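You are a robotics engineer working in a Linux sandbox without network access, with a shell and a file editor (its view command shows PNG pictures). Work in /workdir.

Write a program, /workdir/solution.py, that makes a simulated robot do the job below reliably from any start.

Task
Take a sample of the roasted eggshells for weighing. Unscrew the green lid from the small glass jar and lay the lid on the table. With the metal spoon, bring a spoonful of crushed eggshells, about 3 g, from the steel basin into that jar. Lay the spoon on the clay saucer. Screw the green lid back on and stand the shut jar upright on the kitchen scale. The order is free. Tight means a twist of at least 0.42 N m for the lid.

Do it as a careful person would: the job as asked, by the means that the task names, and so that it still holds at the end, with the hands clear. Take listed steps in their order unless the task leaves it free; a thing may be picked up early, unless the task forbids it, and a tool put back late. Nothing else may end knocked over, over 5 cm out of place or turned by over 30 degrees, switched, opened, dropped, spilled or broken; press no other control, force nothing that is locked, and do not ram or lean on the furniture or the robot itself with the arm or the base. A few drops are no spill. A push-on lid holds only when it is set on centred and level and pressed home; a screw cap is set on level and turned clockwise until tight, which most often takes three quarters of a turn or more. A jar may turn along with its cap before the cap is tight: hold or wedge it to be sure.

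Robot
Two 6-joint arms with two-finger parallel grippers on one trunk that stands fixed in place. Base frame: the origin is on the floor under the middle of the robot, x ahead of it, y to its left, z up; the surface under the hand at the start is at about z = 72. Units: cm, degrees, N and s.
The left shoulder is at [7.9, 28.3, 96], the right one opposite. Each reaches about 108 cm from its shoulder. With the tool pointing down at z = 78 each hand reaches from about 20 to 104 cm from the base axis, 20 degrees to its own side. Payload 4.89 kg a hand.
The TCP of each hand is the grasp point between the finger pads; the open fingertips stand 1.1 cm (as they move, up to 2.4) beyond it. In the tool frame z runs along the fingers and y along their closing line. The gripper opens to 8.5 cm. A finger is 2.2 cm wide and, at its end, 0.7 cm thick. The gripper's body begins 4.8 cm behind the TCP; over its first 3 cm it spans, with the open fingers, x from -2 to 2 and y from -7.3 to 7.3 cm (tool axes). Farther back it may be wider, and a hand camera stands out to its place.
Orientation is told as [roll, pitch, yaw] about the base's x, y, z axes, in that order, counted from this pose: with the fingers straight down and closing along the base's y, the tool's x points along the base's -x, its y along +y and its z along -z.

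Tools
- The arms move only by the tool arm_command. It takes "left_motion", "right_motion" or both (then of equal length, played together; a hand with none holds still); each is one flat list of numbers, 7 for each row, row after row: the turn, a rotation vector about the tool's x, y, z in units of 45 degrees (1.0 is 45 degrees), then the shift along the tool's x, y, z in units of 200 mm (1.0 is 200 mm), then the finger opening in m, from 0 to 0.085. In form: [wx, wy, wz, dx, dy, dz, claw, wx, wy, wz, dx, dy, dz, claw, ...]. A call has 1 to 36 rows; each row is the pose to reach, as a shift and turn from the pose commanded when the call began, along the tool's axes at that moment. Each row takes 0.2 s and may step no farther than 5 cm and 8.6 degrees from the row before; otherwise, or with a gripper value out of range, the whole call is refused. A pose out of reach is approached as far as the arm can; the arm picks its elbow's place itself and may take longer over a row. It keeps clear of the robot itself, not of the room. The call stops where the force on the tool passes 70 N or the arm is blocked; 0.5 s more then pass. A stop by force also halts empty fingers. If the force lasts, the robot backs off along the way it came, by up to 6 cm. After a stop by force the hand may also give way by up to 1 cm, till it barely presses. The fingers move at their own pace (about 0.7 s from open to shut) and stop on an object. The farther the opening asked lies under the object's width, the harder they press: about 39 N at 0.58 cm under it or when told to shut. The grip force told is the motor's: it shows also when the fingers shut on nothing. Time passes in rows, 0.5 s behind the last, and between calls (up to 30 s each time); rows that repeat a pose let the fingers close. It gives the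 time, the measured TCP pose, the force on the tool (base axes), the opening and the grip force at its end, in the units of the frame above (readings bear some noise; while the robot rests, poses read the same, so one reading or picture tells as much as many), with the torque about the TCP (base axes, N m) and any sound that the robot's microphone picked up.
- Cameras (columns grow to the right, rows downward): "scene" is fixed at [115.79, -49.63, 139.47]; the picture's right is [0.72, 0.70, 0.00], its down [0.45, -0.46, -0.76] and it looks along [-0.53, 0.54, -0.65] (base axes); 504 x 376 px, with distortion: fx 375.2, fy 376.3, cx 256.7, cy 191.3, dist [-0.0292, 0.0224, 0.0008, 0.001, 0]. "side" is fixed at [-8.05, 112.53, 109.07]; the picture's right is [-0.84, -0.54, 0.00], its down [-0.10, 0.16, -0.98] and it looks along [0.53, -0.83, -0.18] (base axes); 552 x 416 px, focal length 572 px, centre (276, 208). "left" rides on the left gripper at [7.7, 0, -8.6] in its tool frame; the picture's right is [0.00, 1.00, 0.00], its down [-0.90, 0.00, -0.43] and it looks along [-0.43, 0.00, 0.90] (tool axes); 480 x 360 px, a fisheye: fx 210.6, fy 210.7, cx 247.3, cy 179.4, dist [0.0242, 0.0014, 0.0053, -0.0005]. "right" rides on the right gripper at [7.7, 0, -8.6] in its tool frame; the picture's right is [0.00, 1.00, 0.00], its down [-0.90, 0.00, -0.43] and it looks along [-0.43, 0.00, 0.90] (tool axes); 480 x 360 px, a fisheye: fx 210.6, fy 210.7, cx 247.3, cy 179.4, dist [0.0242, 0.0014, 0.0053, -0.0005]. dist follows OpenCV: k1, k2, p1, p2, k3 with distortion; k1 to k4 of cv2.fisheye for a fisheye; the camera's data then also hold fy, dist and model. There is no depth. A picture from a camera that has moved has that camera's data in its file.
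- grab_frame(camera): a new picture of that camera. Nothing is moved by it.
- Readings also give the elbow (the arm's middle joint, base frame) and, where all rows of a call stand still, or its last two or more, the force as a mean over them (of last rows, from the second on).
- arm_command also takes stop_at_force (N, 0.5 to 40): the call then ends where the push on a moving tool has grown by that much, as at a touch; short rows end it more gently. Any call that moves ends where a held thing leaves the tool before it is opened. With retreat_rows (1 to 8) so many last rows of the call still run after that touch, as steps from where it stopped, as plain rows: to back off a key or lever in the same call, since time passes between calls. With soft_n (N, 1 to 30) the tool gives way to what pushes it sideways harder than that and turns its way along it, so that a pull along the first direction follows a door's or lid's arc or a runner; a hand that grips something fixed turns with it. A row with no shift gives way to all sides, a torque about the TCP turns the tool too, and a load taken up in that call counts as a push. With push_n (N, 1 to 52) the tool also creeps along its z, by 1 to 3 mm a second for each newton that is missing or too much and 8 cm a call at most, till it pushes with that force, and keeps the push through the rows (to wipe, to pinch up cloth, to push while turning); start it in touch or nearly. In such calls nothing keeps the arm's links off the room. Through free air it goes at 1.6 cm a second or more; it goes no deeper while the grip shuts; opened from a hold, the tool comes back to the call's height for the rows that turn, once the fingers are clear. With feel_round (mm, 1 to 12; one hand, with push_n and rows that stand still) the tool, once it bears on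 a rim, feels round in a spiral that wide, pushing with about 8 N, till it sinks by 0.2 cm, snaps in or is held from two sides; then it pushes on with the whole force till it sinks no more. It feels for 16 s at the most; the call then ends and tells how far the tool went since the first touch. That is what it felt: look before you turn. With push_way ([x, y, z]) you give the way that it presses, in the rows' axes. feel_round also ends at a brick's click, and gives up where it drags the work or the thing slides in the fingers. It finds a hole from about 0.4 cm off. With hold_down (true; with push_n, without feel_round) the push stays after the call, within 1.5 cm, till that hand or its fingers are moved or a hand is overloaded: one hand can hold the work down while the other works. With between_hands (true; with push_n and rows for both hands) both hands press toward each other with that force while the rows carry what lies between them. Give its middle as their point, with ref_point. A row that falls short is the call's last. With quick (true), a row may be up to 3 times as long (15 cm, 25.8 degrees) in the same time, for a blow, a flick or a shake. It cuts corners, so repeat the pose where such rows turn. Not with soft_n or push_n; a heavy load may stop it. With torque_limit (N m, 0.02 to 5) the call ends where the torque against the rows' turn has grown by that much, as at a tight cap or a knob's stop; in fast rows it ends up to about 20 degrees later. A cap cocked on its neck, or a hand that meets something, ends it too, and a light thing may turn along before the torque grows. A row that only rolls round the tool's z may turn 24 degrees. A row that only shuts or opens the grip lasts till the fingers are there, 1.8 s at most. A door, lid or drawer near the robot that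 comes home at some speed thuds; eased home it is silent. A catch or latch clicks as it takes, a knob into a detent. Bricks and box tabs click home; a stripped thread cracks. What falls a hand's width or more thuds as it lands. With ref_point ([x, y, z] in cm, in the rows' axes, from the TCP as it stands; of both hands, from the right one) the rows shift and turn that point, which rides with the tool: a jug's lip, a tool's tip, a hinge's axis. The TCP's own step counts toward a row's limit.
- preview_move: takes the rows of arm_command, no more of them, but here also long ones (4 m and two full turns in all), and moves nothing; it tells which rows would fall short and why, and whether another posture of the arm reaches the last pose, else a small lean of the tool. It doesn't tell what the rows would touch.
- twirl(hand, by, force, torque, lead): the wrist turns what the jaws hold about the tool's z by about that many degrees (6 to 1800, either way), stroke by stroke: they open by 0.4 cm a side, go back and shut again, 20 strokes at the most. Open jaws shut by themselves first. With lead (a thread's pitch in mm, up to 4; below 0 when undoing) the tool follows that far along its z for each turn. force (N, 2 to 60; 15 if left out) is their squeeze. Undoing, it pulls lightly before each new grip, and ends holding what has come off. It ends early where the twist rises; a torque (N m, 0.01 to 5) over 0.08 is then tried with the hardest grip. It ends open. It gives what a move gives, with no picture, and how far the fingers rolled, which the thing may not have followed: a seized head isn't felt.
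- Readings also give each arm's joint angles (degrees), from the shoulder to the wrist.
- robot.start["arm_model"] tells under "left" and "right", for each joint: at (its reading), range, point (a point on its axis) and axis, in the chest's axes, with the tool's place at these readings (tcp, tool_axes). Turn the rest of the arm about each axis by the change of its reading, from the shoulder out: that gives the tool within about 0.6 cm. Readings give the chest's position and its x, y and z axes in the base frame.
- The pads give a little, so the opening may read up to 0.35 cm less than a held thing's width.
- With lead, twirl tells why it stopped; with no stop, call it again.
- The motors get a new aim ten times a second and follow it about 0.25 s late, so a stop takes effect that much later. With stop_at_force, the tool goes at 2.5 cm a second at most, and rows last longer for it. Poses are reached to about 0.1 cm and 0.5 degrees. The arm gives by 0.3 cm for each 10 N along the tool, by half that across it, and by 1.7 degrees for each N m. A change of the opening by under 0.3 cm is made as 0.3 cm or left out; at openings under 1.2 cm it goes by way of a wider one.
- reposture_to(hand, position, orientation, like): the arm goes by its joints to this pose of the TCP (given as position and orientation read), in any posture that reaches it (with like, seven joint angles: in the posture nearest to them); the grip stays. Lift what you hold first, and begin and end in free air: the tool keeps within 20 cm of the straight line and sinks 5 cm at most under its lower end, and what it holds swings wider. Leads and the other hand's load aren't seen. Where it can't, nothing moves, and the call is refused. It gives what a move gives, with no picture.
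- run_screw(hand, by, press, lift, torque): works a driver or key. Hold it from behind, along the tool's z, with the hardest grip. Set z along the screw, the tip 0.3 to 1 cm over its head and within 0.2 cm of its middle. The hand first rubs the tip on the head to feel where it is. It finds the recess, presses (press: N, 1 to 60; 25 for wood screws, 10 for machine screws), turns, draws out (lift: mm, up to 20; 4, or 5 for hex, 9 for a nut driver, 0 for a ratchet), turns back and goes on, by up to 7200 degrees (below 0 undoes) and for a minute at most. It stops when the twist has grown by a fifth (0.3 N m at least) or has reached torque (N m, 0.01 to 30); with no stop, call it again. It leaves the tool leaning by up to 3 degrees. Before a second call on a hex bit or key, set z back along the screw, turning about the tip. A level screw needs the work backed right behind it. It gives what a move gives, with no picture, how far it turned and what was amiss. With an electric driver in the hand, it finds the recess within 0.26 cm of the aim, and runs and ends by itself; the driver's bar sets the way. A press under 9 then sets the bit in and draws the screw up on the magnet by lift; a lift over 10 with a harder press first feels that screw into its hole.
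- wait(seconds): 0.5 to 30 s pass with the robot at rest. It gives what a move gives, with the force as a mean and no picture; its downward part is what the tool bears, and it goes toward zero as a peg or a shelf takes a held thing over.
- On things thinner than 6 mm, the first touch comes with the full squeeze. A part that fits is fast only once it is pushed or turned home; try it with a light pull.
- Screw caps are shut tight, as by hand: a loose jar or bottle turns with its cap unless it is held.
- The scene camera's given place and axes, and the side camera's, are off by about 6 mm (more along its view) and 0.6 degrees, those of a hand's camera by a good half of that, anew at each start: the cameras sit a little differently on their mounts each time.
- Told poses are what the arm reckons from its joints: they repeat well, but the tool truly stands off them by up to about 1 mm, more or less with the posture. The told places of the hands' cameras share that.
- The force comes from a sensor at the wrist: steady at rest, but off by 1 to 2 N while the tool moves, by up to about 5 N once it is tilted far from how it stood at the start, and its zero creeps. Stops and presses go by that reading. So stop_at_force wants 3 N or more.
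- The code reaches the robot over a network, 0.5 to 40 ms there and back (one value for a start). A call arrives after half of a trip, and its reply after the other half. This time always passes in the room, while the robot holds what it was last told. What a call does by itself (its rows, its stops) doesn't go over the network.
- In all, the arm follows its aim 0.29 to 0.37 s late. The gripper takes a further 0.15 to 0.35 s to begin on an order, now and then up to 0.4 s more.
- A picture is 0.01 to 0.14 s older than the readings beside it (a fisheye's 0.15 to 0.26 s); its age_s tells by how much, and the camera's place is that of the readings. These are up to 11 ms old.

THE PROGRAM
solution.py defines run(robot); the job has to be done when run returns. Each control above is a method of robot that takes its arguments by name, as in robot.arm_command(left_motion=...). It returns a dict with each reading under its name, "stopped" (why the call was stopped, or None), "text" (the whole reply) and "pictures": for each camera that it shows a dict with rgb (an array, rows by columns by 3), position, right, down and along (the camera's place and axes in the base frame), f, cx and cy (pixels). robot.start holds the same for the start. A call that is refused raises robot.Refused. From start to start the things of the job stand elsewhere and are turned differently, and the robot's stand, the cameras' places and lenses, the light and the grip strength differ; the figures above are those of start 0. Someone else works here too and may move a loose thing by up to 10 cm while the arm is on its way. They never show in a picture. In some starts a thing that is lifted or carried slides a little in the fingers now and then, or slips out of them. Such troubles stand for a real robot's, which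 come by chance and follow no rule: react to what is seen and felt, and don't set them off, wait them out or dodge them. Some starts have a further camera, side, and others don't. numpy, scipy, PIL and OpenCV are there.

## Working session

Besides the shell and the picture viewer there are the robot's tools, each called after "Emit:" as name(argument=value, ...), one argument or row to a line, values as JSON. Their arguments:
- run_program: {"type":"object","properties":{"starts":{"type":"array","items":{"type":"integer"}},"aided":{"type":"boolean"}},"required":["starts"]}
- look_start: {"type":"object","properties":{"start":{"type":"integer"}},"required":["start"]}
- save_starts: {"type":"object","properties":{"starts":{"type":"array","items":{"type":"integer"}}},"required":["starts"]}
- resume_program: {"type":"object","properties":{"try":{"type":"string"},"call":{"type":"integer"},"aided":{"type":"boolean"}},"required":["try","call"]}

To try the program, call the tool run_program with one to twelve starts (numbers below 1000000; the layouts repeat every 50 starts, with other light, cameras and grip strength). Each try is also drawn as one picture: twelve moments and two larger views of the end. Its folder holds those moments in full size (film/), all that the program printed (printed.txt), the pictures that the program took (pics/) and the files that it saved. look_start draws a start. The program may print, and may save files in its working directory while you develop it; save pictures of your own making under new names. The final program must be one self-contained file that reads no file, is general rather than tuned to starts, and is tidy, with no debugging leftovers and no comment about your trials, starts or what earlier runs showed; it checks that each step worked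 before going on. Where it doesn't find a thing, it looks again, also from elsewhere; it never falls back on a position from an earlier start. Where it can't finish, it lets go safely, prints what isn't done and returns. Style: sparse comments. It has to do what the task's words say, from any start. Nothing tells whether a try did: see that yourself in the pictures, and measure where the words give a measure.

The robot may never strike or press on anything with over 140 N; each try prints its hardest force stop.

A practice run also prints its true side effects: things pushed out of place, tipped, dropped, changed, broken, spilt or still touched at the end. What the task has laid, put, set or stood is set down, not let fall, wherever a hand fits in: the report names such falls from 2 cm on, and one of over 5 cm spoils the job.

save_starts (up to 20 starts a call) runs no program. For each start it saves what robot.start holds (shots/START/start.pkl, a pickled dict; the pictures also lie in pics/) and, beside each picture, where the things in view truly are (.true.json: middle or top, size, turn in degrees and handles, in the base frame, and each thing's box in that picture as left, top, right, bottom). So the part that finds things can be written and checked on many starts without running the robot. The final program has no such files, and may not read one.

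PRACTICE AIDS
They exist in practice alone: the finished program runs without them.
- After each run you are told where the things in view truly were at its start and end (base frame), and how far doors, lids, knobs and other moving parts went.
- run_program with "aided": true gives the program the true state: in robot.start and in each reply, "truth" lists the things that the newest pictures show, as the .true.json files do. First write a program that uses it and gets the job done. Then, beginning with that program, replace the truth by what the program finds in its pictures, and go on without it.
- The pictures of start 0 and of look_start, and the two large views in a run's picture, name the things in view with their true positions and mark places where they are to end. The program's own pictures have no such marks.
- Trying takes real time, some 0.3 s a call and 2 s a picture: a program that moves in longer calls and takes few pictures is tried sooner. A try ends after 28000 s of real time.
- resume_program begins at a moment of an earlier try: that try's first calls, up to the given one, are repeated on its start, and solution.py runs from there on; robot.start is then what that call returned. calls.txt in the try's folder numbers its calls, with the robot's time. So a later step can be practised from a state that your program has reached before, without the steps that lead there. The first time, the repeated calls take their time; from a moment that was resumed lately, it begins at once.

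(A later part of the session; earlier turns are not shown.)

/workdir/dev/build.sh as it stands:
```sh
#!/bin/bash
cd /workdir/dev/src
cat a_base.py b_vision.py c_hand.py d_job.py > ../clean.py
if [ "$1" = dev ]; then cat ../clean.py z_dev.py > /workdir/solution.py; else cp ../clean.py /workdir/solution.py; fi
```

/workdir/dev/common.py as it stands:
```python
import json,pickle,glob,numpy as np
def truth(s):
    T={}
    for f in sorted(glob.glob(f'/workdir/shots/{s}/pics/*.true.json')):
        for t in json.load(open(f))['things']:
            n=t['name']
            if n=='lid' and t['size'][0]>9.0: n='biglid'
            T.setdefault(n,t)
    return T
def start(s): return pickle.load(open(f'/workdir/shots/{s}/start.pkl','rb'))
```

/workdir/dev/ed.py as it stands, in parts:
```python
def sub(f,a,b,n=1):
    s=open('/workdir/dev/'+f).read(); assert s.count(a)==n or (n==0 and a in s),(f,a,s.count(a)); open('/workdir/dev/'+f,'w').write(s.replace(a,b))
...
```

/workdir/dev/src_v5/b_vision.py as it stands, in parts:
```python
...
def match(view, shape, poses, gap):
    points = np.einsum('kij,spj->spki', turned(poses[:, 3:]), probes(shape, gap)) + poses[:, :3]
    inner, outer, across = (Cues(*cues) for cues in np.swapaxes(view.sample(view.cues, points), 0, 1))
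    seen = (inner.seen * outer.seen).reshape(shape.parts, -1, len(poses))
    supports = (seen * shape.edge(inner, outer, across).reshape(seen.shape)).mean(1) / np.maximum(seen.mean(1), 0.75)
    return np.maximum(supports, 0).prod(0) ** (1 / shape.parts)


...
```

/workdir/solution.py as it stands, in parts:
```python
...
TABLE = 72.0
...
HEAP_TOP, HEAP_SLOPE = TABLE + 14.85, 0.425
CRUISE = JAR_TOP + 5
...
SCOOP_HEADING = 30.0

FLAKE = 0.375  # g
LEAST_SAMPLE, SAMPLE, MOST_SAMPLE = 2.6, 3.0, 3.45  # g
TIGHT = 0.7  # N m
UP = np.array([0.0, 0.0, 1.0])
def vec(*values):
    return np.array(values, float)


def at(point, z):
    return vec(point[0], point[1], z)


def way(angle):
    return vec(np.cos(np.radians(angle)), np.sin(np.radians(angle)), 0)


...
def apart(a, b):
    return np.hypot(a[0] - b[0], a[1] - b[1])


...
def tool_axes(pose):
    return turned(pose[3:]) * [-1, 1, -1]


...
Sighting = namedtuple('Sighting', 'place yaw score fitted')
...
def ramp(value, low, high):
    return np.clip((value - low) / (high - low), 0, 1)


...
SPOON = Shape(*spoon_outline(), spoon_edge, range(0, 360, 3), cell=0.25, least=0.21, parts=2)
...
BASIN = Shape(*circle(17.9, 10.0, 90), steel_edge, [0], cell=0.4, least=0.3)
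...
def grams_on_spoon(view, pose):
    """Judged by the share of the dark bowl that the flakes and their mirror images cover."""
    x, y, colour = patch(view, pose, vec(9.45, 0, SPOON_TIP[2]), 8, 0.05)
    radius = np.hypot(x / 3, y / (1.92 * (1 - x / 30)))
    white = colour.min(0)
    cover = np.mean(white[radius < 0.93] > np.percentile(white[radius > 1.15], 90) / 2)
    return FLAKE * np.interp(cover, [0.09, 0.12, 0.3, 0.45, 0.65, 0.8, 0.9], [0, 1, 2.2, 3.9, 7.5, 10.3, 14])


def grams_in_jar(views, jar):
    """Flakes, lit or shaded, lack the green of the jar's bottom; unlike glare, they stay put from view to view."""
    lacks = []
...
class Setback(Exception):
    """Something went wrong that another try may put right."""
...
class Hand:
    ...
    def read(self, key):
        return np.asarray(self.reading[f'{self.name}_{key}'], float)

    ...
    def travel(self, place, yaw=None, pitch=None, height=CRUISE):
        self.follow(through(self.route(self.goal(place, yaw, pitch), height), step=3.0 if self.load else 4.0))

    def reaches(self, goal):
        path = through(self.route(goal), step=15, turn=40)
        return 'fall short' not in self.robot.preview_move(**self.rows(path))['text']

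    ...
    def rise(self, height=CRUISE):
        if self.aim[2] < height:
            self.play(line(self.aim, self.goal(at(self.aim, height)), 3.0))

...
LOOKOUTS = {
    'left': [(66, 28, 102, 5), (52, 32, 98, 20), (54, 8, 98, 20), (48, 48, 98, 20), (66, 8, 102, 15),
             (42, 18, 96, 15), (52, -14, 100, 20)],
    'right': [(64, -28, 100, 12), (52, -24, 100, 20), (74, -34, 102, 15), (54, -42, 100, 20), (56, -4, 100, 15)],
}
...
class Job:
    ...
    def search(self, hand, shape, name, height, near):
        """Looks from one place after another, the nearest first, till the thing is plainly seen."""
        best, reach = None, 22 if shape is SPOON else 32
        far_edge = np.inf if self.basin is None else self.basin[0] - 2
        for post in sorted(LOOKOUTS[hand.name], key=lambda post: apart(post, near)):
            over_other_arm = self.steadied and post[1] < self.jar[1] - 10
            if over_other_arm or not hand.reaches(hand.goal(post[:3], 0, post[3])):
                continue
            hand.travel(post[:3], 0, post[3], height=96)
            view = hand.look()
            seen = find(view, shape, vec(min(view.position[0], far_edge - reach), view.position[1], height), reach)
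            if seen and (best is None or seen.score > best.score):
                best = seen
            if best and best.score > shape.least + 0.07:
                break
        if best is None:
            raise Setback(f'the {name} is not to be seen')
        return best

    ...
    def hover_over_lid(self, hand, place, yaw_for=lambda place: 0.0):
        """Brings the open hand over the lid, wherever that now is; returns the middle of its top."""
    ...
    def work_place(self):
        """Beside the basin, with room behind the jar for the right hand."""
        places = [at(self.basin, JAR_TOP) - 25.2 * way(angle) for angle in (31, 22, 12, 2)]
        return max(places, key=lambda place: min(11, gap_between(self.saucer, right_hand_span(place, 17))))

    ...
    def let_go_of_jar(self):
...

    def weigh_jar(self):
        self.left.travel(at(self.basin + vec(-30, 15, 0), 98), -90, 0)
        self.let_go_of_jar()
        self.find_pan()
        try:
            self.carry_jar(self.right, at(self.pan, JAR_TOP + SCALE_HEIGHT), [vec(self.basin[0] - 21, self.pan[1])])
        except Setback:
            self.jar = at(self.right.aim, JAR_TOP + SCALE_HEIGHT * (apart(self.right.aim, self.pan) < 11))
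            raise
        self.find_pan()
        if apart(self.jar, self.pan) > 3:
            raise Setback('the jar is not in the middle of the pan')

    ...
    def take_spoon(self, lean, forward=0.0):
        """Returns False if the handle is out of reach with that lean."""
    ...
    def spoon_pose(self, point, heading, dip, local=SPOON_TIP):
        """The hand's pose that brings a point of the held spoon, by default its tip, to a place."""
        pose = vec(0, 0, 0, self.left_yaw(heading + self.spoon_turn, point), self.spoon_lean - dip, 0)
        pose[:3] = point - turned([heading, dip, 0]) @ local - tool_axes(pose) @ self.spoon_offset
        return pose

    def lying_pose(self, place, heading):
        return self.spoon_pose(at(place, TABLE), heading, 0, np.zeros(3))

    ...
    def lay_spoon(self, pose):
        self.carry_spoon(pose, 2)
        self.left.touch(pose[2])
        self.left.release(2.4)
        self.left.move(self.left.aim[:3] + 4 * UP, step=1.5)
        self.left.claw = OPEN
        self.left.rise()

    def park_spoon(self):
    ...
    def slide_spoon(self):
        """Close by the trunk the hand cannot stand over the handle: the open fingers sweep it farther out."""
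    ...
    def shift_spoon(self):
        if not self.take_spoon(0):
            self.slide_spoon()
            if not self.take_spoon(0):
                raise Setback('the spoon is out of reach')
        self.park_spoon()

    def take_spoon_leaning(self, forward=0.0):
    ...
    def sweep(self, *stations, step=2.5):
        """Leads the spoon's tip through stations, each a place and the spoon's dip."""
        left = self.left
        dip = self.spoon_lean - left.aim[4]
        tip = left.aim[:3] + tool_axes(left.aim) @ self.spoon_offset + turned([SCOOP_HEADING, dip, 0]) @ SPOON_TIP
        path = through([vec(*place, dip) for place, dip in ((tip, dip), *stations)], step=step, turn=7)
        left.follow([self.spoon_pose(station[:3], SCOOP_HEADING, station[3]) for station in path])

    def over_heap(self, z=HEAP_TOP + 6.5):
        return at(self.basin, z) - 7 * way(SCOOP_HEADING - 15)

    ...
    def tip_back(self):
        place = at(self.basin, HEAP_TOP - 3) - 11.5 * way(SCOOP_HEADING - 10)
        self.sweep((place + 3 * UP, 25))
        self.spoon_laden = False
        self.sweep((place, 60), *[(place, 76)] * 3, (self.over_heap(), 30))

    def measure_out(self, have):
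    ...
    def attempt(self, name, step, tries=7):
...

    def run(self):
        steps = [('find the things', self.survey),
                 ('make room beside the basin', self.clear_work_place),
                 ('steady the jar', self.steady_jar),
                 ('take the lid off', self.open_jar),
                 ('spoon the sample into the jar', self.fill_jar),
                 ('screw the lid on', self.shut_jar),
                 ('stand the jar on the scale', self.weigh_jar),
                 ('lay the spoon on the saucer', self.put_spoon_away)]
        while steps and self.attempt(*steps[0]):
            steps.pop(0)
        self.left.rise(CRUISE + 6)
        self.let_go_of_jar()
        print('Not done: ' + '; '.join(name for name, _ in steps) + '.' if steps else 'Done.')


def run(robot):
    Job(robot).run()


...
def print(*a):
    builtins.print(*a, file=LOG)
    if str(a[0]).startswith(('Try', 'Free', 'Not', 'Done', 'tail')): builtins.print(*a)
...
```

View /workdir/dev/m.png

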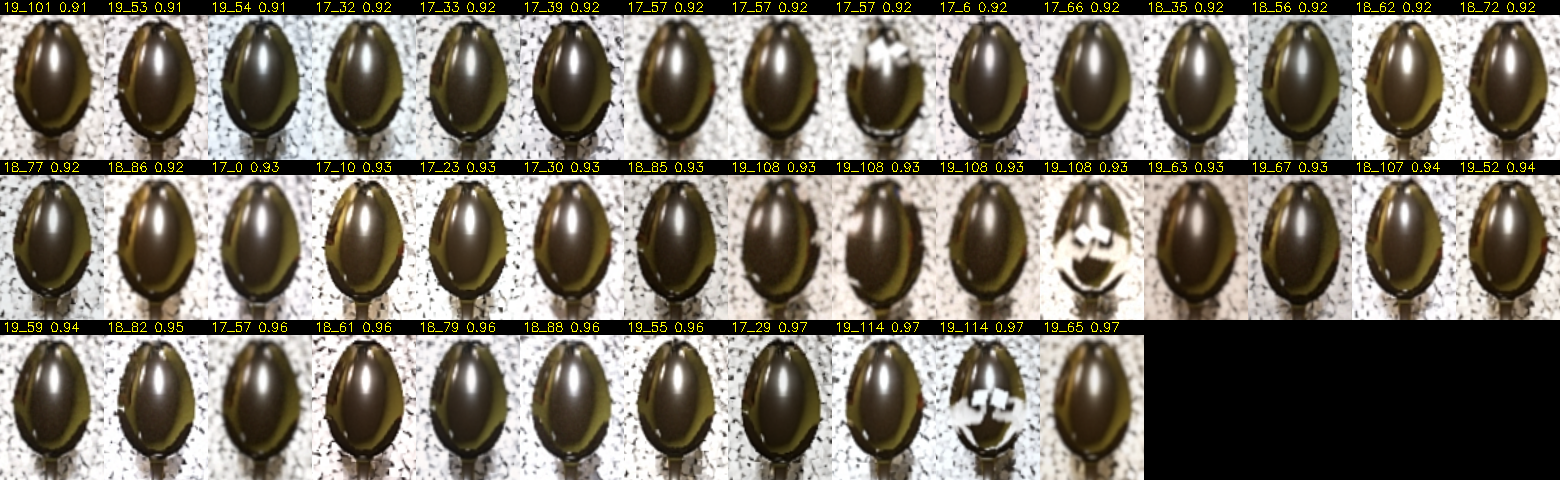

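```bash
cd /workdir/dev; cat ed.py; cat > e20.py <<'E'
from ed import *
sub(B,'''    """Judged by the share of the dark bowl that the flakes and their mirror images cover."""
''','''    """Judged by how much of the dark bowl is white; flakes slide back, so those near the tip count most."""
''')
sub(B,'''    white = colour.min(0)
    cover = np.mean(white[radius < 0.93] > np.percentile(white[radius > 1.15], 90) / 2)
    return FLAKE * np.interp(cover, [0.09, 0.12, 0.3, 0.45, 0.65, 0.8, 0.9], [0, 1, 2.2, 3.9, 7.5, 10.3, 14])
''','''    white = colour.min(0)
    white /= np.percentile(white[radius > 1.15], 90)
    if np.mean(white[radius < 0.93] > 0.5) < 0.105:
        return 0.0
    cover = np.average(ramp(white, 0.7, 1), weights=(radius < 0.7) * (x + 3))
    return max(FLAKE, BRIMFUL * cover)
''')
sub(A,'''FLAKE = 0.375  # g
LEAST_SAMPLE, SAMPLE, MOST_SAMPLE = 2.6, 3.0, 3.45  # g''','''FLAKE, BRIMFUL = 0.375, 6.6  # g
LEAST_SAMPLE, SAMPLE, MOST_SAMPLE = 2.6, 3.0, 3.4  # g''')
sub(D,'''        if not self.take_spoon(0):
            self.slide_spoon()
            if not self.take_spoon(0):
                raise Setback('the spoon is out of reach')
        self.park_spoon()
''','''        taken = self.take_spoon(0)
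        if not taken and not self.steadied:
            self.slide_spoon()
            taken = self.take_spoon(0)
        if not taken:
            raise Setback('the spoon is out of reach')
        self.park_spoon()
''')
sub(D,'''    def weigh_jar(self):
        self.left.travel(at(self.basin + vec(-30, 15, 0), 98), -90, 0)
        self.let_go_of_jar()
''','''    def leave_jar(self):
        self.left.travel(at(self.basin + vec(-30, 15, 0), 98), -90, 0)
        self.let_go_of_jar()

    def weigh_jar(self):
''')
s=open(D).read(); i=s.index('    def run(self):'); j=s.index('def run(robot):')
s=s[:i]+'''    def carry_out(self, steps):
        """Returns the steps that are left undone."""
        while steps and self.attempt(*steps[0]):
            steps = steps[1:]
        return steps

    def run(self):
        filling = ('spoon the sample into the jar', self.fill_jar)
        closing = [('screw the lid on', self.shut_jar), ('let go of the jar', self.leave_jar)]
        steps = [('find the things', self.survey),
                 ('make room beside the basin', self.clear_work_place),
                 ('steady the jar', self.steady_jar),
                 ('take the lid off', self.open_jar),
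                 filling, *closing,
                 ('stand the jar on the scale', self.weigh_jar),
                 ('lay the spoon on the saucer', self.put_spoon_away)]
        undone = self.carry_out(steps)
        # The arm that steadies the jar may bar the way to the spoon: shut the jar, let go and begin afresh.
        if undone[:1] == [filling] and not self.carry_out(closing):
            undone = self.carry_out(steps)
        self.left.rise(CRUISE + 6)
        self.let_go_of_jar()
        missing = [name for name, step in undone if step != self.leave_jar]
        print(f'Not done: {"; ".join(missing)}.' if missing else 'Done.')


'''+s[j:]
open(D,'w').write(s)
E
python e20.py; ./build.sh dev; python mock.py 'range(3)' 0; python mock.py 'range(3,9)' 0.004 | cut -c1-220
cat >> /workdir/solution.py <<'E'

_cw = Job.clear_work_place
def clear_work_place(self):
    if getattr(self, 'again', 0): return _cw(self)
    self.again = 1
    self.jar = self.hover_over_lid(self.left, self.jar)
    self.spoon = self.search(self.left, SPOON, 'spoon', TABLE, LOOKOUTS['left'][1])
    self.take_spoon(0)
    k = int(abs(self.robot.start['left_position'][0]) * 100) % 3
    place, heading = at(self.work_place(), TABLE) + [vec(-19.5, -14.3, 0), vec(-17, -12, 0), vec(-15, -9, 0)][k], (53, 100, 140)[k]
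    print('    TEST', k, place, heading)
    self.spoon = Sighting(place, heading, 0, place)
    self.lay_spoon(self.lying_pose(place, heading))
Job.clear_work_place = clear_work_place
E
```

```text
def sub(f,a,b,n=1):
    s=open('/workdir/dev/'+f).read(); assert s.count(a)==n or (n==0 and a in s),(f,a,s.count(a)); open('/workdir/dev/'+f,'w').write(s.replace(a,b))
def cut(f,a,b,new):
    s=open('/workdir/dev/'+f).read(); i=s.index(a); j=s.index(b,i) if b else len(s); open('/workdir/dev/'+f,'w').write(s[:i]+new+s[j:])
A,B,C,D,Z=('src/'+n+'.py' for n in ('a_base','b_vision','c_hand','d_job','z_dev'))
0 t 342 calls 311 pics 43 ['Done.']
1 t 327 calls 305 pics 42 ['Done.']
2 t 453 calls 388 pics 57 ['Done.']
3 t 397 calls 383 pics 45 ['Trying to find the things: the left arm stopped: blocked.', 'Trying to steady the jar: the right arm stopped: blocked.', 'Trying to take the lid off: the left arm stopped: blocked.', 'Trying t
4 t 543 calls 493 pics 70 ['Trying to steady the jar: the jar has moved.', 'Trying to steady the jar: the right arm stopped: blocked.', 'Trying to steady the jar: the left arm stopped: blocked.', 'Trying to take the lid 
5 t 431 calls 427 pics 64 ['Trying to find the things: the left arm stopped: blocked.', 'Trying to find the things: the right arm stopped: blocked.', 'Trying to make room beside the basin: the left arm stopped: blocked.'
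6 t 335 calls 336 pics 47 ['Trying to lay the spoon on the saucer: the left arm stopped: blocked.', 'Done.']
7 t 203 calls 269 pics 58 ['Trying to find the things: the left arm stopped: blocked.', 'Trying to find the things: the basin is not to be seen.', 'Trying to find the things: the basin is not to be seen.', 'Trying to fin
8 t 434 calls 395 pics 55 ['Trying to spoon the sample into the jar: the left arm stopped: blocked.', 'Done.']
```

Emit:
run_program(
  starts=[168,157,109,115],
)

```text
start 168: the program ran to its end; ended at 603 s after 557 calls; force stops 0; side effects: none; picture: runs/020_start168/film.png
truly, at the start (base frame, cm): sample jar middle [55.3, 19.7, 77.4], turned 87.0 degrees; spoon middle [35.1, 6.8, 72.9], turned 55.0 degrees; steel basin middle [80.0, 25.0, 77.3], turned -90.0 degrees; plant saucer middle [40.8, -41.2, 73.4], turned 62.0 degrees; kitchen scale pan top [73.3, -31.4, 73.8], turned -88.0 degrees; lid middle [55.3, 19.7, 82.4], turned 87.0 degrees; kitchen scale tare button middle [63.1, -37.3, 73.9], slid to -0.0 (shut 0.0, open 0.2); kitchen scale middle [71.5, -31.5, 72.9], turned -88.0 degrees; blue canister cap middle [80.8, 2.6, 90.7], turned -87.0 degrees; funnel middle [92.1, 28.7, 84.3], turned -115.0 degrees; big vinegar bottle middle [83.1, 54.3, 91.3], turned -46.0 degrees; hand scoop middle [71.5, -48.5, 74.1], turned -4.0 degrees; white bottle cap middle [83.1, 54.3, 109.9], turned -46.0 degrees; plastic canister middle [81.2, -5.0, 81.9], turned -87.0 degrees; measuring jug middle [70.0, -65.0, 79.2], turned -110.0 degrees; lid middle [96.5, -35.0, 88.4], turned -105.0 degrees
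truly, at the end (base frame, cm): sample jar middle [58.6, 12.3, 77.4], turned 83.0 degrees; spoon middle [40.0, -3.8, 72.9], turned 128.0 degrees; steel basin middle [80.0, 25.0, 77.3], turned -90.0 degrees; plant saucer middle [40.8, -41.2, 73.4], turned 62.0 degrees; kitchen scale pan top [73.3, -31.4, 73.8], turned -88.0 degrees; kitchen scale tare button middle [63.1, -37.3, 73.9], slid to -0.0 (shut 0.0, open 0.2); kitchen scale middle [71.5, -31.5, 72.9], turned -88.0 degrees; lid middle [58.6, 12.3, 82.4], turned -136.0 degrees; hand scoop middle [71.5, -48.5, 74.1], turned -4.0 degrees; plastic canister middle [81.2, -5.0, 81.9], turned -87.0 degrees; lid middle [96.5, -35.0, 88.4], turned -105.0 degrees; small batch jar middle [96.5, -35.0, 80.4], turned -105.0 degrees; measuring jug middle [70.0, -65.0, 79.2], turned -110.0 degrees; blue canister cap middle [80.8, 2.6, 90.7], turned -87.0 degrees; wooden spoon middle [95.0, -47.0, 72.8], turned 0.0 degrees
truly, parts that move: kitchen scale tare button slides from 0 (shut) to 2 (open) mm: -0 at the start, -0 to -0 on the way, -0 at the end
Trying to spoon the sample into the jar: the spoon is out of reach.
Trying to spoon the sample into the jar: the spoon is out of reach.
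Trying to spoon the sample into the jar: the spoon is out of reach.
Trying to spoon the sample into the jar: the spoon is out of reach.
Trying to spoon the sample into the jar: the spoon is out of reach.
Trying to spoon the sample into the jar: the spoon is out of reach.
Trying to spoon the sample into the jar: the spoon is out of reach.
Trying to find the things: the basin is not to be seen.
Trying to find the things: the basin is not to be seen.
Trying to find the things: the basin is not to be seen.
Trying to find the things: the basin is not to be seen.
Trying to find the things: the basin is not to be seen.
Trying to find the things: the basin is not to be seen.
Trying to find the things: the basin is not to be seen.
Not done: find the things; make room beside the basin; steady the jar; take the lid off; spoon the sample into the jar; screw the lid on; stand the jar on the scale; lay the spoon on the saucer.

start 157: the program ran to its end; ended at 531 s after 377 calls; force stops 0; side effects: none; picture: runs/020_start157/film.png
truly, at the start (base frame, cm): sample jar middle [54.2, 19.9, 77.4], turned -46.0 degrees; spoon middle [34.6, 12.0, 72.9], turned -81.0 degrees; steel basin middle [80.0, 30.0, 77.3], turned -90.0 degrees; plant saucer middle [47.5, -32.4, 73.4], turned -132.0 degrees; kitchen scale pan top [73.3, -26.5, 73.8], turned -88.0 degrees; white bottle cap middle [83.1, 59.3, 109.9], turned -46.0 degrees; kitchen scale middle [71.5, -26.5, 72.9], turned -88.0 degrees; kitchen scale tare button middle [63.1, -32.3, 73.9], slid to -0.0 (shut 0.0, open 0.2); big vinegar bottle middle [83.1, 59.3, 91.3], turned -46.0 degrees; lid middle [96.5, -30.0, 88.4], turned -105.0 degrees; hand scoop middle [71.5, -43.5, 74.1], turned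 -4.0 degrees; funnel middle [92.1, 33.6, 84.3], turned -115.0 degrees; lid middle [54.2, 19.9, 82.4], turned -46.0 degrees; plastic canister middle [81.2, 0.0, 81.9], turned -87.0 degrees; small batch jar middle [96.5, -30.0, 80.4], turned -105.0 degrees; blue canister cap middle [80.8, 7.6, 90.7], turned -87.0 degrees
truly, at the end (base frame, cm): sample jar middle [73.4, -26.2, 79.2], turned -39.0 degrees; spoon middle [44.5, -31.6, 74.6], turned -16.0 degrees; steel basin middle [80.0, 30.0, 77.3], turned -90.0 degrees; plant saucer middle [47.5, -32.4, 73.4], turned -132.0 degrees; kitchen scale pan top [73.3, -26.5, 73.8], turned -88.0 degrees; lid middle [73.4, -26.2, 84.2], turned 100.0 degrees; kitchen scale tare button middle [63.1, -32.3, 73.9], slid to -0.0 (shut 0.0, open 0.2); kitchen scale middle [71.5, -26.5, 72.9], turned -88.0 degrees; hand scoop middle [71.5, -43.5, 74.1], turned -4.0 degrees; plastic canister middle [81.2, 0.0, 81.9], turned -87.0 degrees; lid middle [96.5, -30.0, 88.4], turned -105.0 degrees; blue canister cap middle [80.8, 7.6, 90.7], turned -87.0 degrees; small batch jar middle [96.5, -30.0, 80.4], turned -105.0 degrees; measuring jug middle [70.0, -60.0, 79.2], turned -110.0 degrees; wooden spoon middle [95.0, -42.0, 72.8], turned 0.0 degrees
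truly, parts that move: kitchen scale tare button slides from 0 (shut) to 2 (open) mm: -0 at the start, -0 to -0 on the way, -0 at the end
Trying to stand the jar on the scale: the right arm stopped: stopped in row 6 (right hand): the held thing left the tool; the commanded pose is now the measured one.
Trying to stand the jar on the scale: the right arm stopped: stopped in row 5 (right hand): the held thing left the tool; the commanded pose is now the measured one.
Done.

start 109: the program ran to its end; ended at 890 s after 616 calls; force stops 0; side effects: none; picture: runs/020_start109/film.png
truly, at the start (base frame, cm): sample jar middle [58.9, 19.7, 77.4], turned 4.0 degrees; spoon middle [46.2, 28.3, 72.9], turned -78.0 degrees; steel basin middle [85.0, 25.0, 77.3], turned -90.0 degrees; plant saucer middle [51.2, -24.1, 73.4], turned 122.0 degrees; kitchen scale pan top [78.3, -31.5, 73.8], turned -88.0 degrees; white bottle cap middle [88.1, 54.3, 109.9], turned -46.0 degrees; lid middle [58.9, 19.7, 82.4], turned 4.0 degrees; big vinegar bottle middle [88.1, 54.3, 91.3], turned -46.0 degrees; funnel middle [97.1, 28.6, 84.3], turned -115.0 degrees; kitchen scale tare button middle [68.1, -37.3, 73.9], slid to -0.0 (shut 0.0, open 0.2); kitchen scale middle [76.5, -31.5, 72.9], turned -88.0 degrees; plastic canister middle [86.2, -5.0, 81.9], turned -87.0 degrees; blue canister cap middle [85.8, 2.6, 90.7], turned -87.0 degrees; hand scoop middle [76.5, -48.5, 74.1], turned -4.0 degrees
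truly, at the end (base frame, cm): sample jar middle [78.3, -31.5, 79.2], turned 7.0 degrees; spoon middle [47.9, -23.7, 74.6], turned -11.0 degrees; steel basin middle [85.0, 25.0, 77.3], turned -90.0 degrees; plant saucer middle [51.2, -24.1, 73.4], turned 122.0 degrees; kitchen scale pan top [78.3, -31.5, 73.8], turned -88.0 degrees; lid middle [78.3, -31.5, 84.2], turned 146.0 degrees; kitchen scale tare button middle [68.1, -37.3, 73.9], slid to -0.0 (shut 0.0, open 0.2); kitchen scale middle [76.5, -31.5, 72.9], turned -88.0 degrees; hand scoop middle [76.5, -48.5, 74.1], turned -4.0 degrees; plastic canister middle [86.2, -5.0, 81.9], turned -87.0 degrees; lid middle [101.5, -35.0, 88.4], turned -105.0 degrees; small batch jar middle [101.5, -35.0, 80.4], turned -105.0 degrees; measuring jug middle [75.0, -65.0, 79.2], turned -110.0 degrees; blue canister cap middle [85.8, 2.6, 90.7], turned -87.0 degrees; wooden spoon middle [100.0, -47.0, 72.8], turned 0.0 degrees
truly, parts that move: kitchen scale tare button slides from 0 (shut) to 2 (open) mm: -0 at the start, -0 to -0 on the way, -0 at the end
Trying to spoon the sample into the jar: the left arm stopped: stopped in row 3 (left hand): the held thing left the tool; the commanded pose is now the measured one.
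Trying to spoon the sample into the jar: the spoon has turned in the fingers.
Trying to spoon the sample into the jar: the spoon has turned in the fingers.
Trying to stand the jar on the scale: the right arm stopped: stopped in row 6 (right hand): the held thing left the tool; the commanded pose is now the measured one.
Done.

start 115: the program ran to its end; ended at 534 s after 390 calls; force stops 0; side effects: none; picture: runs/020_start115/film.png
truly, at the start (base frame, cm): sample jar middle [51.6, 21.5, 77.4], turned -82.0 degrees; spoon middle [44.8, 1.3, 72.9], turned -131.0 degrees; steel basin middle [80.0, 25.0, 77.3], turned -90.0 degrees; plant saucer middle [38.3, -21.6, 73.4], turned 44.0 degrees; kitchen scale pan top [73.3, -31.5, 73.8], turned -88.0 degrees; lid middle [51.6, 21.5, 82.4], turned -82.0 degrees; kitchen scale tare button middle [63.1, -37.3, 73.9], slid to -0.0 (shut 0.0, open 0.2); kitchen scale middle [71.5, -31.5, 72.9], turned -88.0 degrees; big vinegar bottle middle [83.1, 54.3, 91.3], turned -46.0 degrees; plastic canister middle [81.2, -5.0, 81.9], turned -87.0 degrees; funnel middle [92.1, 28.6, 84.3], turned -115.0 degrees; blue canister cap middle [80.8, 2.6, 90.7], turned -87.0 degrees; hand scoop middle [71.5, -48.5, 74.1], turned -4.0 degrees; lid middle [96.5, -35.0, 88.4], turned -105.0 degrees; small batch jar middle [96.5, -35.0, 80.4], turned -105.0 degrees
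truly, at the end (base frame, cm): sample jar middle [72.8, -31.7, 79.2], turned -74.0 degrees; spoon middle [34.9, -20.5, 74.6], turned -20.0 degrees; steel basin middle [80.0, 25.0, 77.3], turned -90.0 degrees; plant saucer middle [38.3, -21.6, 73.4], turned 44.0 degrees; kitchen scale pan top [73.3, -31.5, 73.8], turned -88.0 degrees; lid middle [72.8, -31.7, 84.2], turned 69.0 degrees; kitchen scale tare button middle [63.1, -37.3, 73.9], slid to -0.0 (shut 0.0, open 0.2); kitchen scale middle [71.5, -31.5, 72.9], turned -88.0 degrees; hand scoop middle [71.5, -48.5, 74.1], turned -4.0 degrees; plastic canister middle [81.2, -5.0, 81.9], turned -87.0 degrees; lid middle [96.5, -35.0, 88.4], turned -105.0 degrees; small batch jar middle [96.5, -35.0, 80.4], turned -105.0 degrees; measuring jug middle [70.0, -65.0, 79.2], turned -110.0 degrees; blue canister cap middle [80.8, 2.6, 90.7], turned -87.0 degrees; wooden spoon middle [95.0, -47.0, 72.8], turned 0.0 degrees
truly, parts that move: kitchen scale tare button slides from 0 (shut) to 2 (open) mm: -0 at the start, -0 to -0 on the way, -0 at the end
Trying to make room beside the basin: the left arm stopped: stopped in row 4 (left hand): the held thing left the tool; the commanded pose is now the measured one.
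Trying to steady the jar: the left arm stopped: stopped in row 8 (left hand): the held thing left the tool; the commanded pose is now the measured one.
Done.
```

```bash
cd /workdir/dev; ./sm 020 30 | cut -c1-900; grep -h TEST ../runs/020_*/log.txt; cat > sc.py <<'E'
import glob,re
for d in sorted(glob.glob('/workdir/runs/01[7-9]_start*')+glob.glob('/workdir/runs/02*_start*')):
    out=[];last=0;piv=0
    for l in open(d+'/log.txt'):
        m=re.match(r'\s+HELD \[.*?\] change \[([^\]]*)\]',l)
        if m: piv=float(m[1].split()[4])
        m=re.match(r'\s+FLAKES spoon ([\d.]+) skim ([\d.]+) scoop (\d+)',l)
        if m:
            k=int(m[3]); p=f'^{piv:+.0f}' if abs(piv)>3 else ''
            if k>last: out.append(f'{"abc"[(k-1)%3]}{float(m[1]):.0f}@{float(m[2]):.1f}{p}')
            elif p: out.append('T'+p)
            last=k
        m=re.match(r'\s+FLAKES jar ([\d.]+)',l)
        if m: out.append(f'[{float(m[1]):.0f}]')
    if last>2: print(d[14:].replace('start',''),*out)
E
python sc.py
```

```text
== 020_start109: [197 spoon the sample into the jar:] s0.0(1.10) s10.9(1.10) s0.0(1.03) s4.8(1.03) JAR=4.0@245 s0.0(1.17) s6.1(1.17) s7.8(1.13) s6.5(1.13) s0.0(1.08) s2.2(1.08) JAR=6.0@283 [287 spoon the sample into the jar:] JAR=6.0@301 s0.0(1.17) s0.0(1.17) s0.0(1.26) s0.0(1.36) s0.0(1.46) s0.0(1.56) s0.0(1.66) s3.9(1.76) s4.5(1.72) s4.4(1.72) s2.5(1.67) s3.1(1.67) s1.9(1.66) [388 spoon the sample into the jar:] JAR=6.0@406 s1.5(1.66) s4.4(1.66) s2.7(1.61) s2.7(1.61) JAR=7.0@452 [543 stand the jar on the scale: th] [610 Done.] 
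== 020_start115: [66 make room beside the basin: th] [120 steady the jar: the left arm s] s0.0(1.10) s8.8(1.10) JAR=9.0@249 [384 Done.] 
== 020_start157: s0.0(1.10) s11.0(1.10) s0.0(1.03) s5.4(1.03) JAR=8.0@193 [283 stand the jar on the scale: th] [304 stand the jar on the scale: th] [371 Done.] 
== 020_start168: [167 spoon the sample into the jar:] [174 spoon the sample into the jar:] [179 spoon the sample into the jar:] [184 spoon the sample into the jar:] [189 spoon the sample into the jar:] [194 spoon the sample into the jar:] [199 spoon the sample into the jar:] [299 find the things: the basin is ] [340 find the things: the basin is ] [381 find the things: the basin is ] [422 find the things: the basin is ] [463 find the things: the basin is ] [504 find the things: the basin is ] [545 find the things: the basin is ] [551 Not done: find the things; mak] 
    TEST 0 [43.6  -2.21 72.  ] 53
    TEST 2 [43.47  3.37 72.  ] 140
    TEST 1 [41.3   5.06 72.  ] 100
    TEST 2 [43.95  2.68 72.  ] 140
017_0 a4@1.1 b3@1.3 T^+4 c9@1.5 [10]
017_10 a5@1.1 [6] b4@1.2 c2@1.2 [7]
017_29 a3@1.1 b3@1.3 c3@1.5 [3] a4@1.7 [6] b1@1.8 [8]
017_30 a9@1.1 b4@1.1 [6] T^+7 c8@1.2 a1@1.1 [8]
017_57 a10@1.1 b12@1.1^+5 T^+4 c2@1.0 a0@1.2 b3@1.5 [3] T^+5 [3] c0@1.7 a3@1.7 [6] T^+5 b0@1.8 c4@1.9 a0@1.9 b7@2.0 c0@1.9 a0@2.0 b5@2.1 T^+5 c0@2.0^+3 a0@2.1 [6] [6] b0@2.2 c5@2.2 T^+5 [6] a2@2.1 b3@2.1 c4@2.1^+6 a0@2.0 b2@2.1^+6 [8]
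018_107 T^+4 a9@1.1^+3 b5@1.1 [5] c2@1.2 [7]
018_35 a5@1.1 [4] b7@1.2 c8@1.1 a0@1.0 b6@1.2 c0@1.2 a0@1.3 b0@1.5 c0@1.7 a1@1.8 [5] b1@2.0 c1@2.1 [6] a1@2.2 [7]
018_56 a6@1.1 [5] b6@1.2 c4@1.1 [9]
018_82 a6@1.1 [6] b4@1.2^+7 T^+3 c1@1.1 [8]
018_85 a5@1.1 [4] b8@1.2 T^+4 c0@1.1 a4@1.3 [6] b0@1.3 c2@1.4 [9]
018_86 a8@1.1 [5] b8@1.1 c4@1.0^+4 T^+4 a0@1.0 b0@1.1 c0@1.2 a2@1.4 [6] T^+4 b0@1.5 [7]
019_108 a2@1.1 b2@1.3 c3@1.6 [1] a0@1.8 b2@2.0 [0] c0@2.3 a11@2.3 b4@2.2 [4] c1@2.4^-4 T^+5 a6@2.5 b5@2.5^+5 [5] c9@2.4 a2@2.3 [5] b7@2.3^+6 c2@2.2 [8]
019_114 a10@1.1^+3 T^+7 b4@1.1 [5] T^+3 c1@1.2 [5] a2@1.3 [7]
019_52 a9@1.1 b5@1.1 [4] c2@1.2 [8]
019_63 a6@1.1 [4] b7@1.2 T^+5 c2@1.1^+4 [6] a2@1.2 [9]
019_65 a3@1.1 b7@1.3 [5] T^+5 c1@1.4 T^+6 a0@1.5 b0@1.6 c3@1.8 [9]
019_67 a4@1.1 b5@1.3 [4] c4@1.4 [9]
020_109 a11@1.1 b5@1.0 [4] c6@1.2 a7@1.1^+3 b2@1.1^+5 [6] [6] c0@1.2 a0@1.3 b0@1.4 c0@1.5 a0@1.6^+3 b0@1.7 c4@1.8 a4@1.7 b3@1.7^+7 [6] c2@1.7 a4@1.7 b3@1.6^+5 [7]
```

```bash
cd /workdir/dev; cat > e21.py <<'E'
from ed import *
sub(D,"far_edge = np.inf if self.basin is None else self.basin[0] - 2","far_edge = np.inf if self.basin is None or shape is BASIN else self.basin[0] - 2")
E
python e21.py; ./build.sh; cat >> /workdir/solution.py <<'E'

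def run(robot):
    j = Job(robot); left = j.left
    left.travel(vec(60, 28, 98), -150, 10)
    for bx, by in ((85, 25), (85, 35), (80, 25)):
        j.basin = vec(bx, by, TABLE)
        for lean in (30, 18):
            j.spoon_lean = lean; j.spoon_offset = vec(0, 0, -2.75) @ tool_axes(vec(0, 0, 0, 0, 30, 0))
            out = []
            for up in (0, 1.7):
                for dip in (76, 82, 88, 94):
                    place = at(j.basin, HEAP_TOP - 3 + up) - 11.5 * way(SCOOP_HEADING - 10)
                    out.append(f'{up}/{dip}:{int(left.reaches(j.spoon_pose(place, SCOOP_HEADING, dip)))}')
            print(bx, by, lean, *out)
    raise SystemExit('probe only')
E
```

```text
(no output)
```

Emit:
run_program(
  starts=[35],
  aided=true,
)

```text
start 35: the program crashed; ended at 5 s after 49 calls; force stops 0; side effects: none; picture: runs/021_start35/film.png
truly, at the start (base frame, cm): sample jar middle [55.8, 13.6, 77.4], turned 93.0 degrees; spoon middle [50.1, 36.5, 72.9], turned 74.0 degrees; steel basin middle [85.0, 30.0, 77.3], turned -90.0 degrees; plant saucer middle [49.7, -36.3, 73.4], turned 60.0 degrees; kitchen scale pan top [78.3, -26.5, 73.8], turned -88.0 degrees; kitchen scale tare button middle [68.1, -32.3, 73.9], slid to -0.0 (shut 0.0, open 0.2); kitchen scale middle [76.5, -26.5, 72.9], turned -88.0 degrees; lid middle [55.8, 13.6, 82.4], turned 93.0 degrees; hand scoop middle [76.5, -43.5, 74.1], turned -4.0 degrees; plastic canister middle [86.2, 0.0, 81.9], turned -87.0 degrees; lid middle [101.5, -30.0, 88.4], turned -105.0 degrees; blue canister cap middle [85.8, 7.6, 90.7], turned -87.0 degrees; small batch jar middle [101.5, -30.0, 80.4], turned -105.0 degrees; measuring jug middle [75.0, -60.0, 79.2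], turned -110.0 degrees; white bottle cap middle [88.1, 59.3, 109.9], turned -46.0 degrees; funnel middle [97.1, 33.6, 84.3], turned -115.0 degrees
truly, at the end (base frame, cm): sample jar middle [55.8, 13.6, 77.4], turned 93.0 degrees; spoon middle [50.1, 36.5, 72.9], turned 74.0 degrees; steel basin middle [85.0, 30.0, 77.3], turned -90.0 degrees; plant saucer middle [49.7, -36.3, 73.4], turned 60.0 degrees; kitchen scale pan top [78.3, -26.5, 73.8], turned -88.0 degrees; lid middle [55.8, 13.6, 82.4], turned 93.0 degrees; kitchen scale tare button middle [68.1, -32.3, 73.9], slid to -0.0 (shut 0.0, open 0.2); kitchen scale middle [76.5, -26.5, 72.9], turned -88.0 degrees; hand scoop middle [76.5, -43.5, 74.1], turned -4.0 degrees; plastic canister middle [86.2, 0.0, 81.9], turned -87.0 degrees; blue canister cap middle [85.8, 7.6, 90.7], turned -87.0 degrees; lid middle [101.5, -30.0, 88.4], turned -105.0 degrees; small batch jar middle [101.5, -30.0, 80.4], turned -105.0 degrees; measuring jug middle [75.0, -60.0, 79.2], turned -110.0 degrees; funnel middle [97.1, 33.6, 84.3], turned -115.0 degrees; big vinegar bottle middle [88.1, 59.3, 91.3], turned -46.0 degrees
truly, parts that move: kitchen scale tare button slides from 0 (shut) to 2 (open) mm: -0 at the start, -0 to -0 on the way, -0 at the end
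85 25 30 0/76:1 0/82:1 0/88:0 0/94:0 1.7/76:1 1.7/82:1 1.7/88:0 1.7/94:0
85 25 18 0/76:1 0/82:0 0/88:0 0/94:0 1.7/76:1 1.7/82:0 1.7/88:0 1.7/94:0
85 35 30 0/76:1 0/82:1 0/88:0 0/94:0 1.7/76:1 1.7/82:1 1.7/88:0 1.7/94:0
85 35 18 0/76:1 0/82:0 0/88:0 0/94:0 1.7/76:1 1.7/82:0 1.7/88:0 1.7/94:0
80 25 30 0/76:1 0/82:1 0/88:1 0/94:1 1.7/76:1 1.7/82:1 1.7/88:1 1.7/94:1
80 25 18 0/76:1 0/82:1 0/88:1 0/94:0 1.7/76:1 1.7/82:1 1.7/88:1 1.7/94:0
probe only
```

```bash
cd /workdir/dev; cat > e22.py <<'E'
from ed import *
sub(D,'''        place = at(self.basin, HEAP_TOP - 3) - 11.5 * way(SCOOP_HEADING - 10)
        self.sweep((place + 3 * UP, 25))
        self.spoon_laden = False
        self.sweep((place, 60), *[(place, 76)] * 3, (self.over_heap(), 30))
''','''        place, steep = at(self.basin, HEAP_TOP - 1.5) - 11.5 * way(SCOOP_HEADING - 10), self.spoon_lean + 50
        self.sweep((place + 2 * UP, 25))
        self.spoon_laden = False
        self.sweep((place, 60), *[(place, steep)] * 4, (place + 2 * UP, steep - 7), (self.over_heap(), 30))
''')
E
python e22.py; ./build.sh dev; python mock.py 'range(2)' 0; rm -rf src_v6; cp -r src src_v6
cat >> /workdir/solution.py <<'E'

_cw = Job.clear_work_place
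def clear_work_place(self):
    if getattr(self, 'again', 0) or min(apart(self.jar, p) for p in ((55.3, 19.7), (51.6, 21.5))) > 0.9: return _cw(self)
    self.jar = self.hover_over_lid(self.left, self.jar)
    self.spoon = self.search(self.left, SPOON, 'spoon', TABLE, LOOKOUTS['left'][1])
    self.take_spoon(0)
    k = int(self.jar[0] < 53.5)
    place, heading = at(self.work_place(), TABLE) + [vec(-19.5, -16, 0), vec(-14, -14, 0)][k], (53, 110)[k]
    print('    TEST', k, place, heading)
    self.spoon = Sighting(place, heading, 0, place)
    self.lay_spoon(self.lying_pose(place, heading))
    self.again = 1
Job.clear_work_place = clear_work_place
E
```

```text
0 t 343 calls 311 pics 43 ['Done.']
1 t 327 calls 305 pics 42 ['Done.']
```

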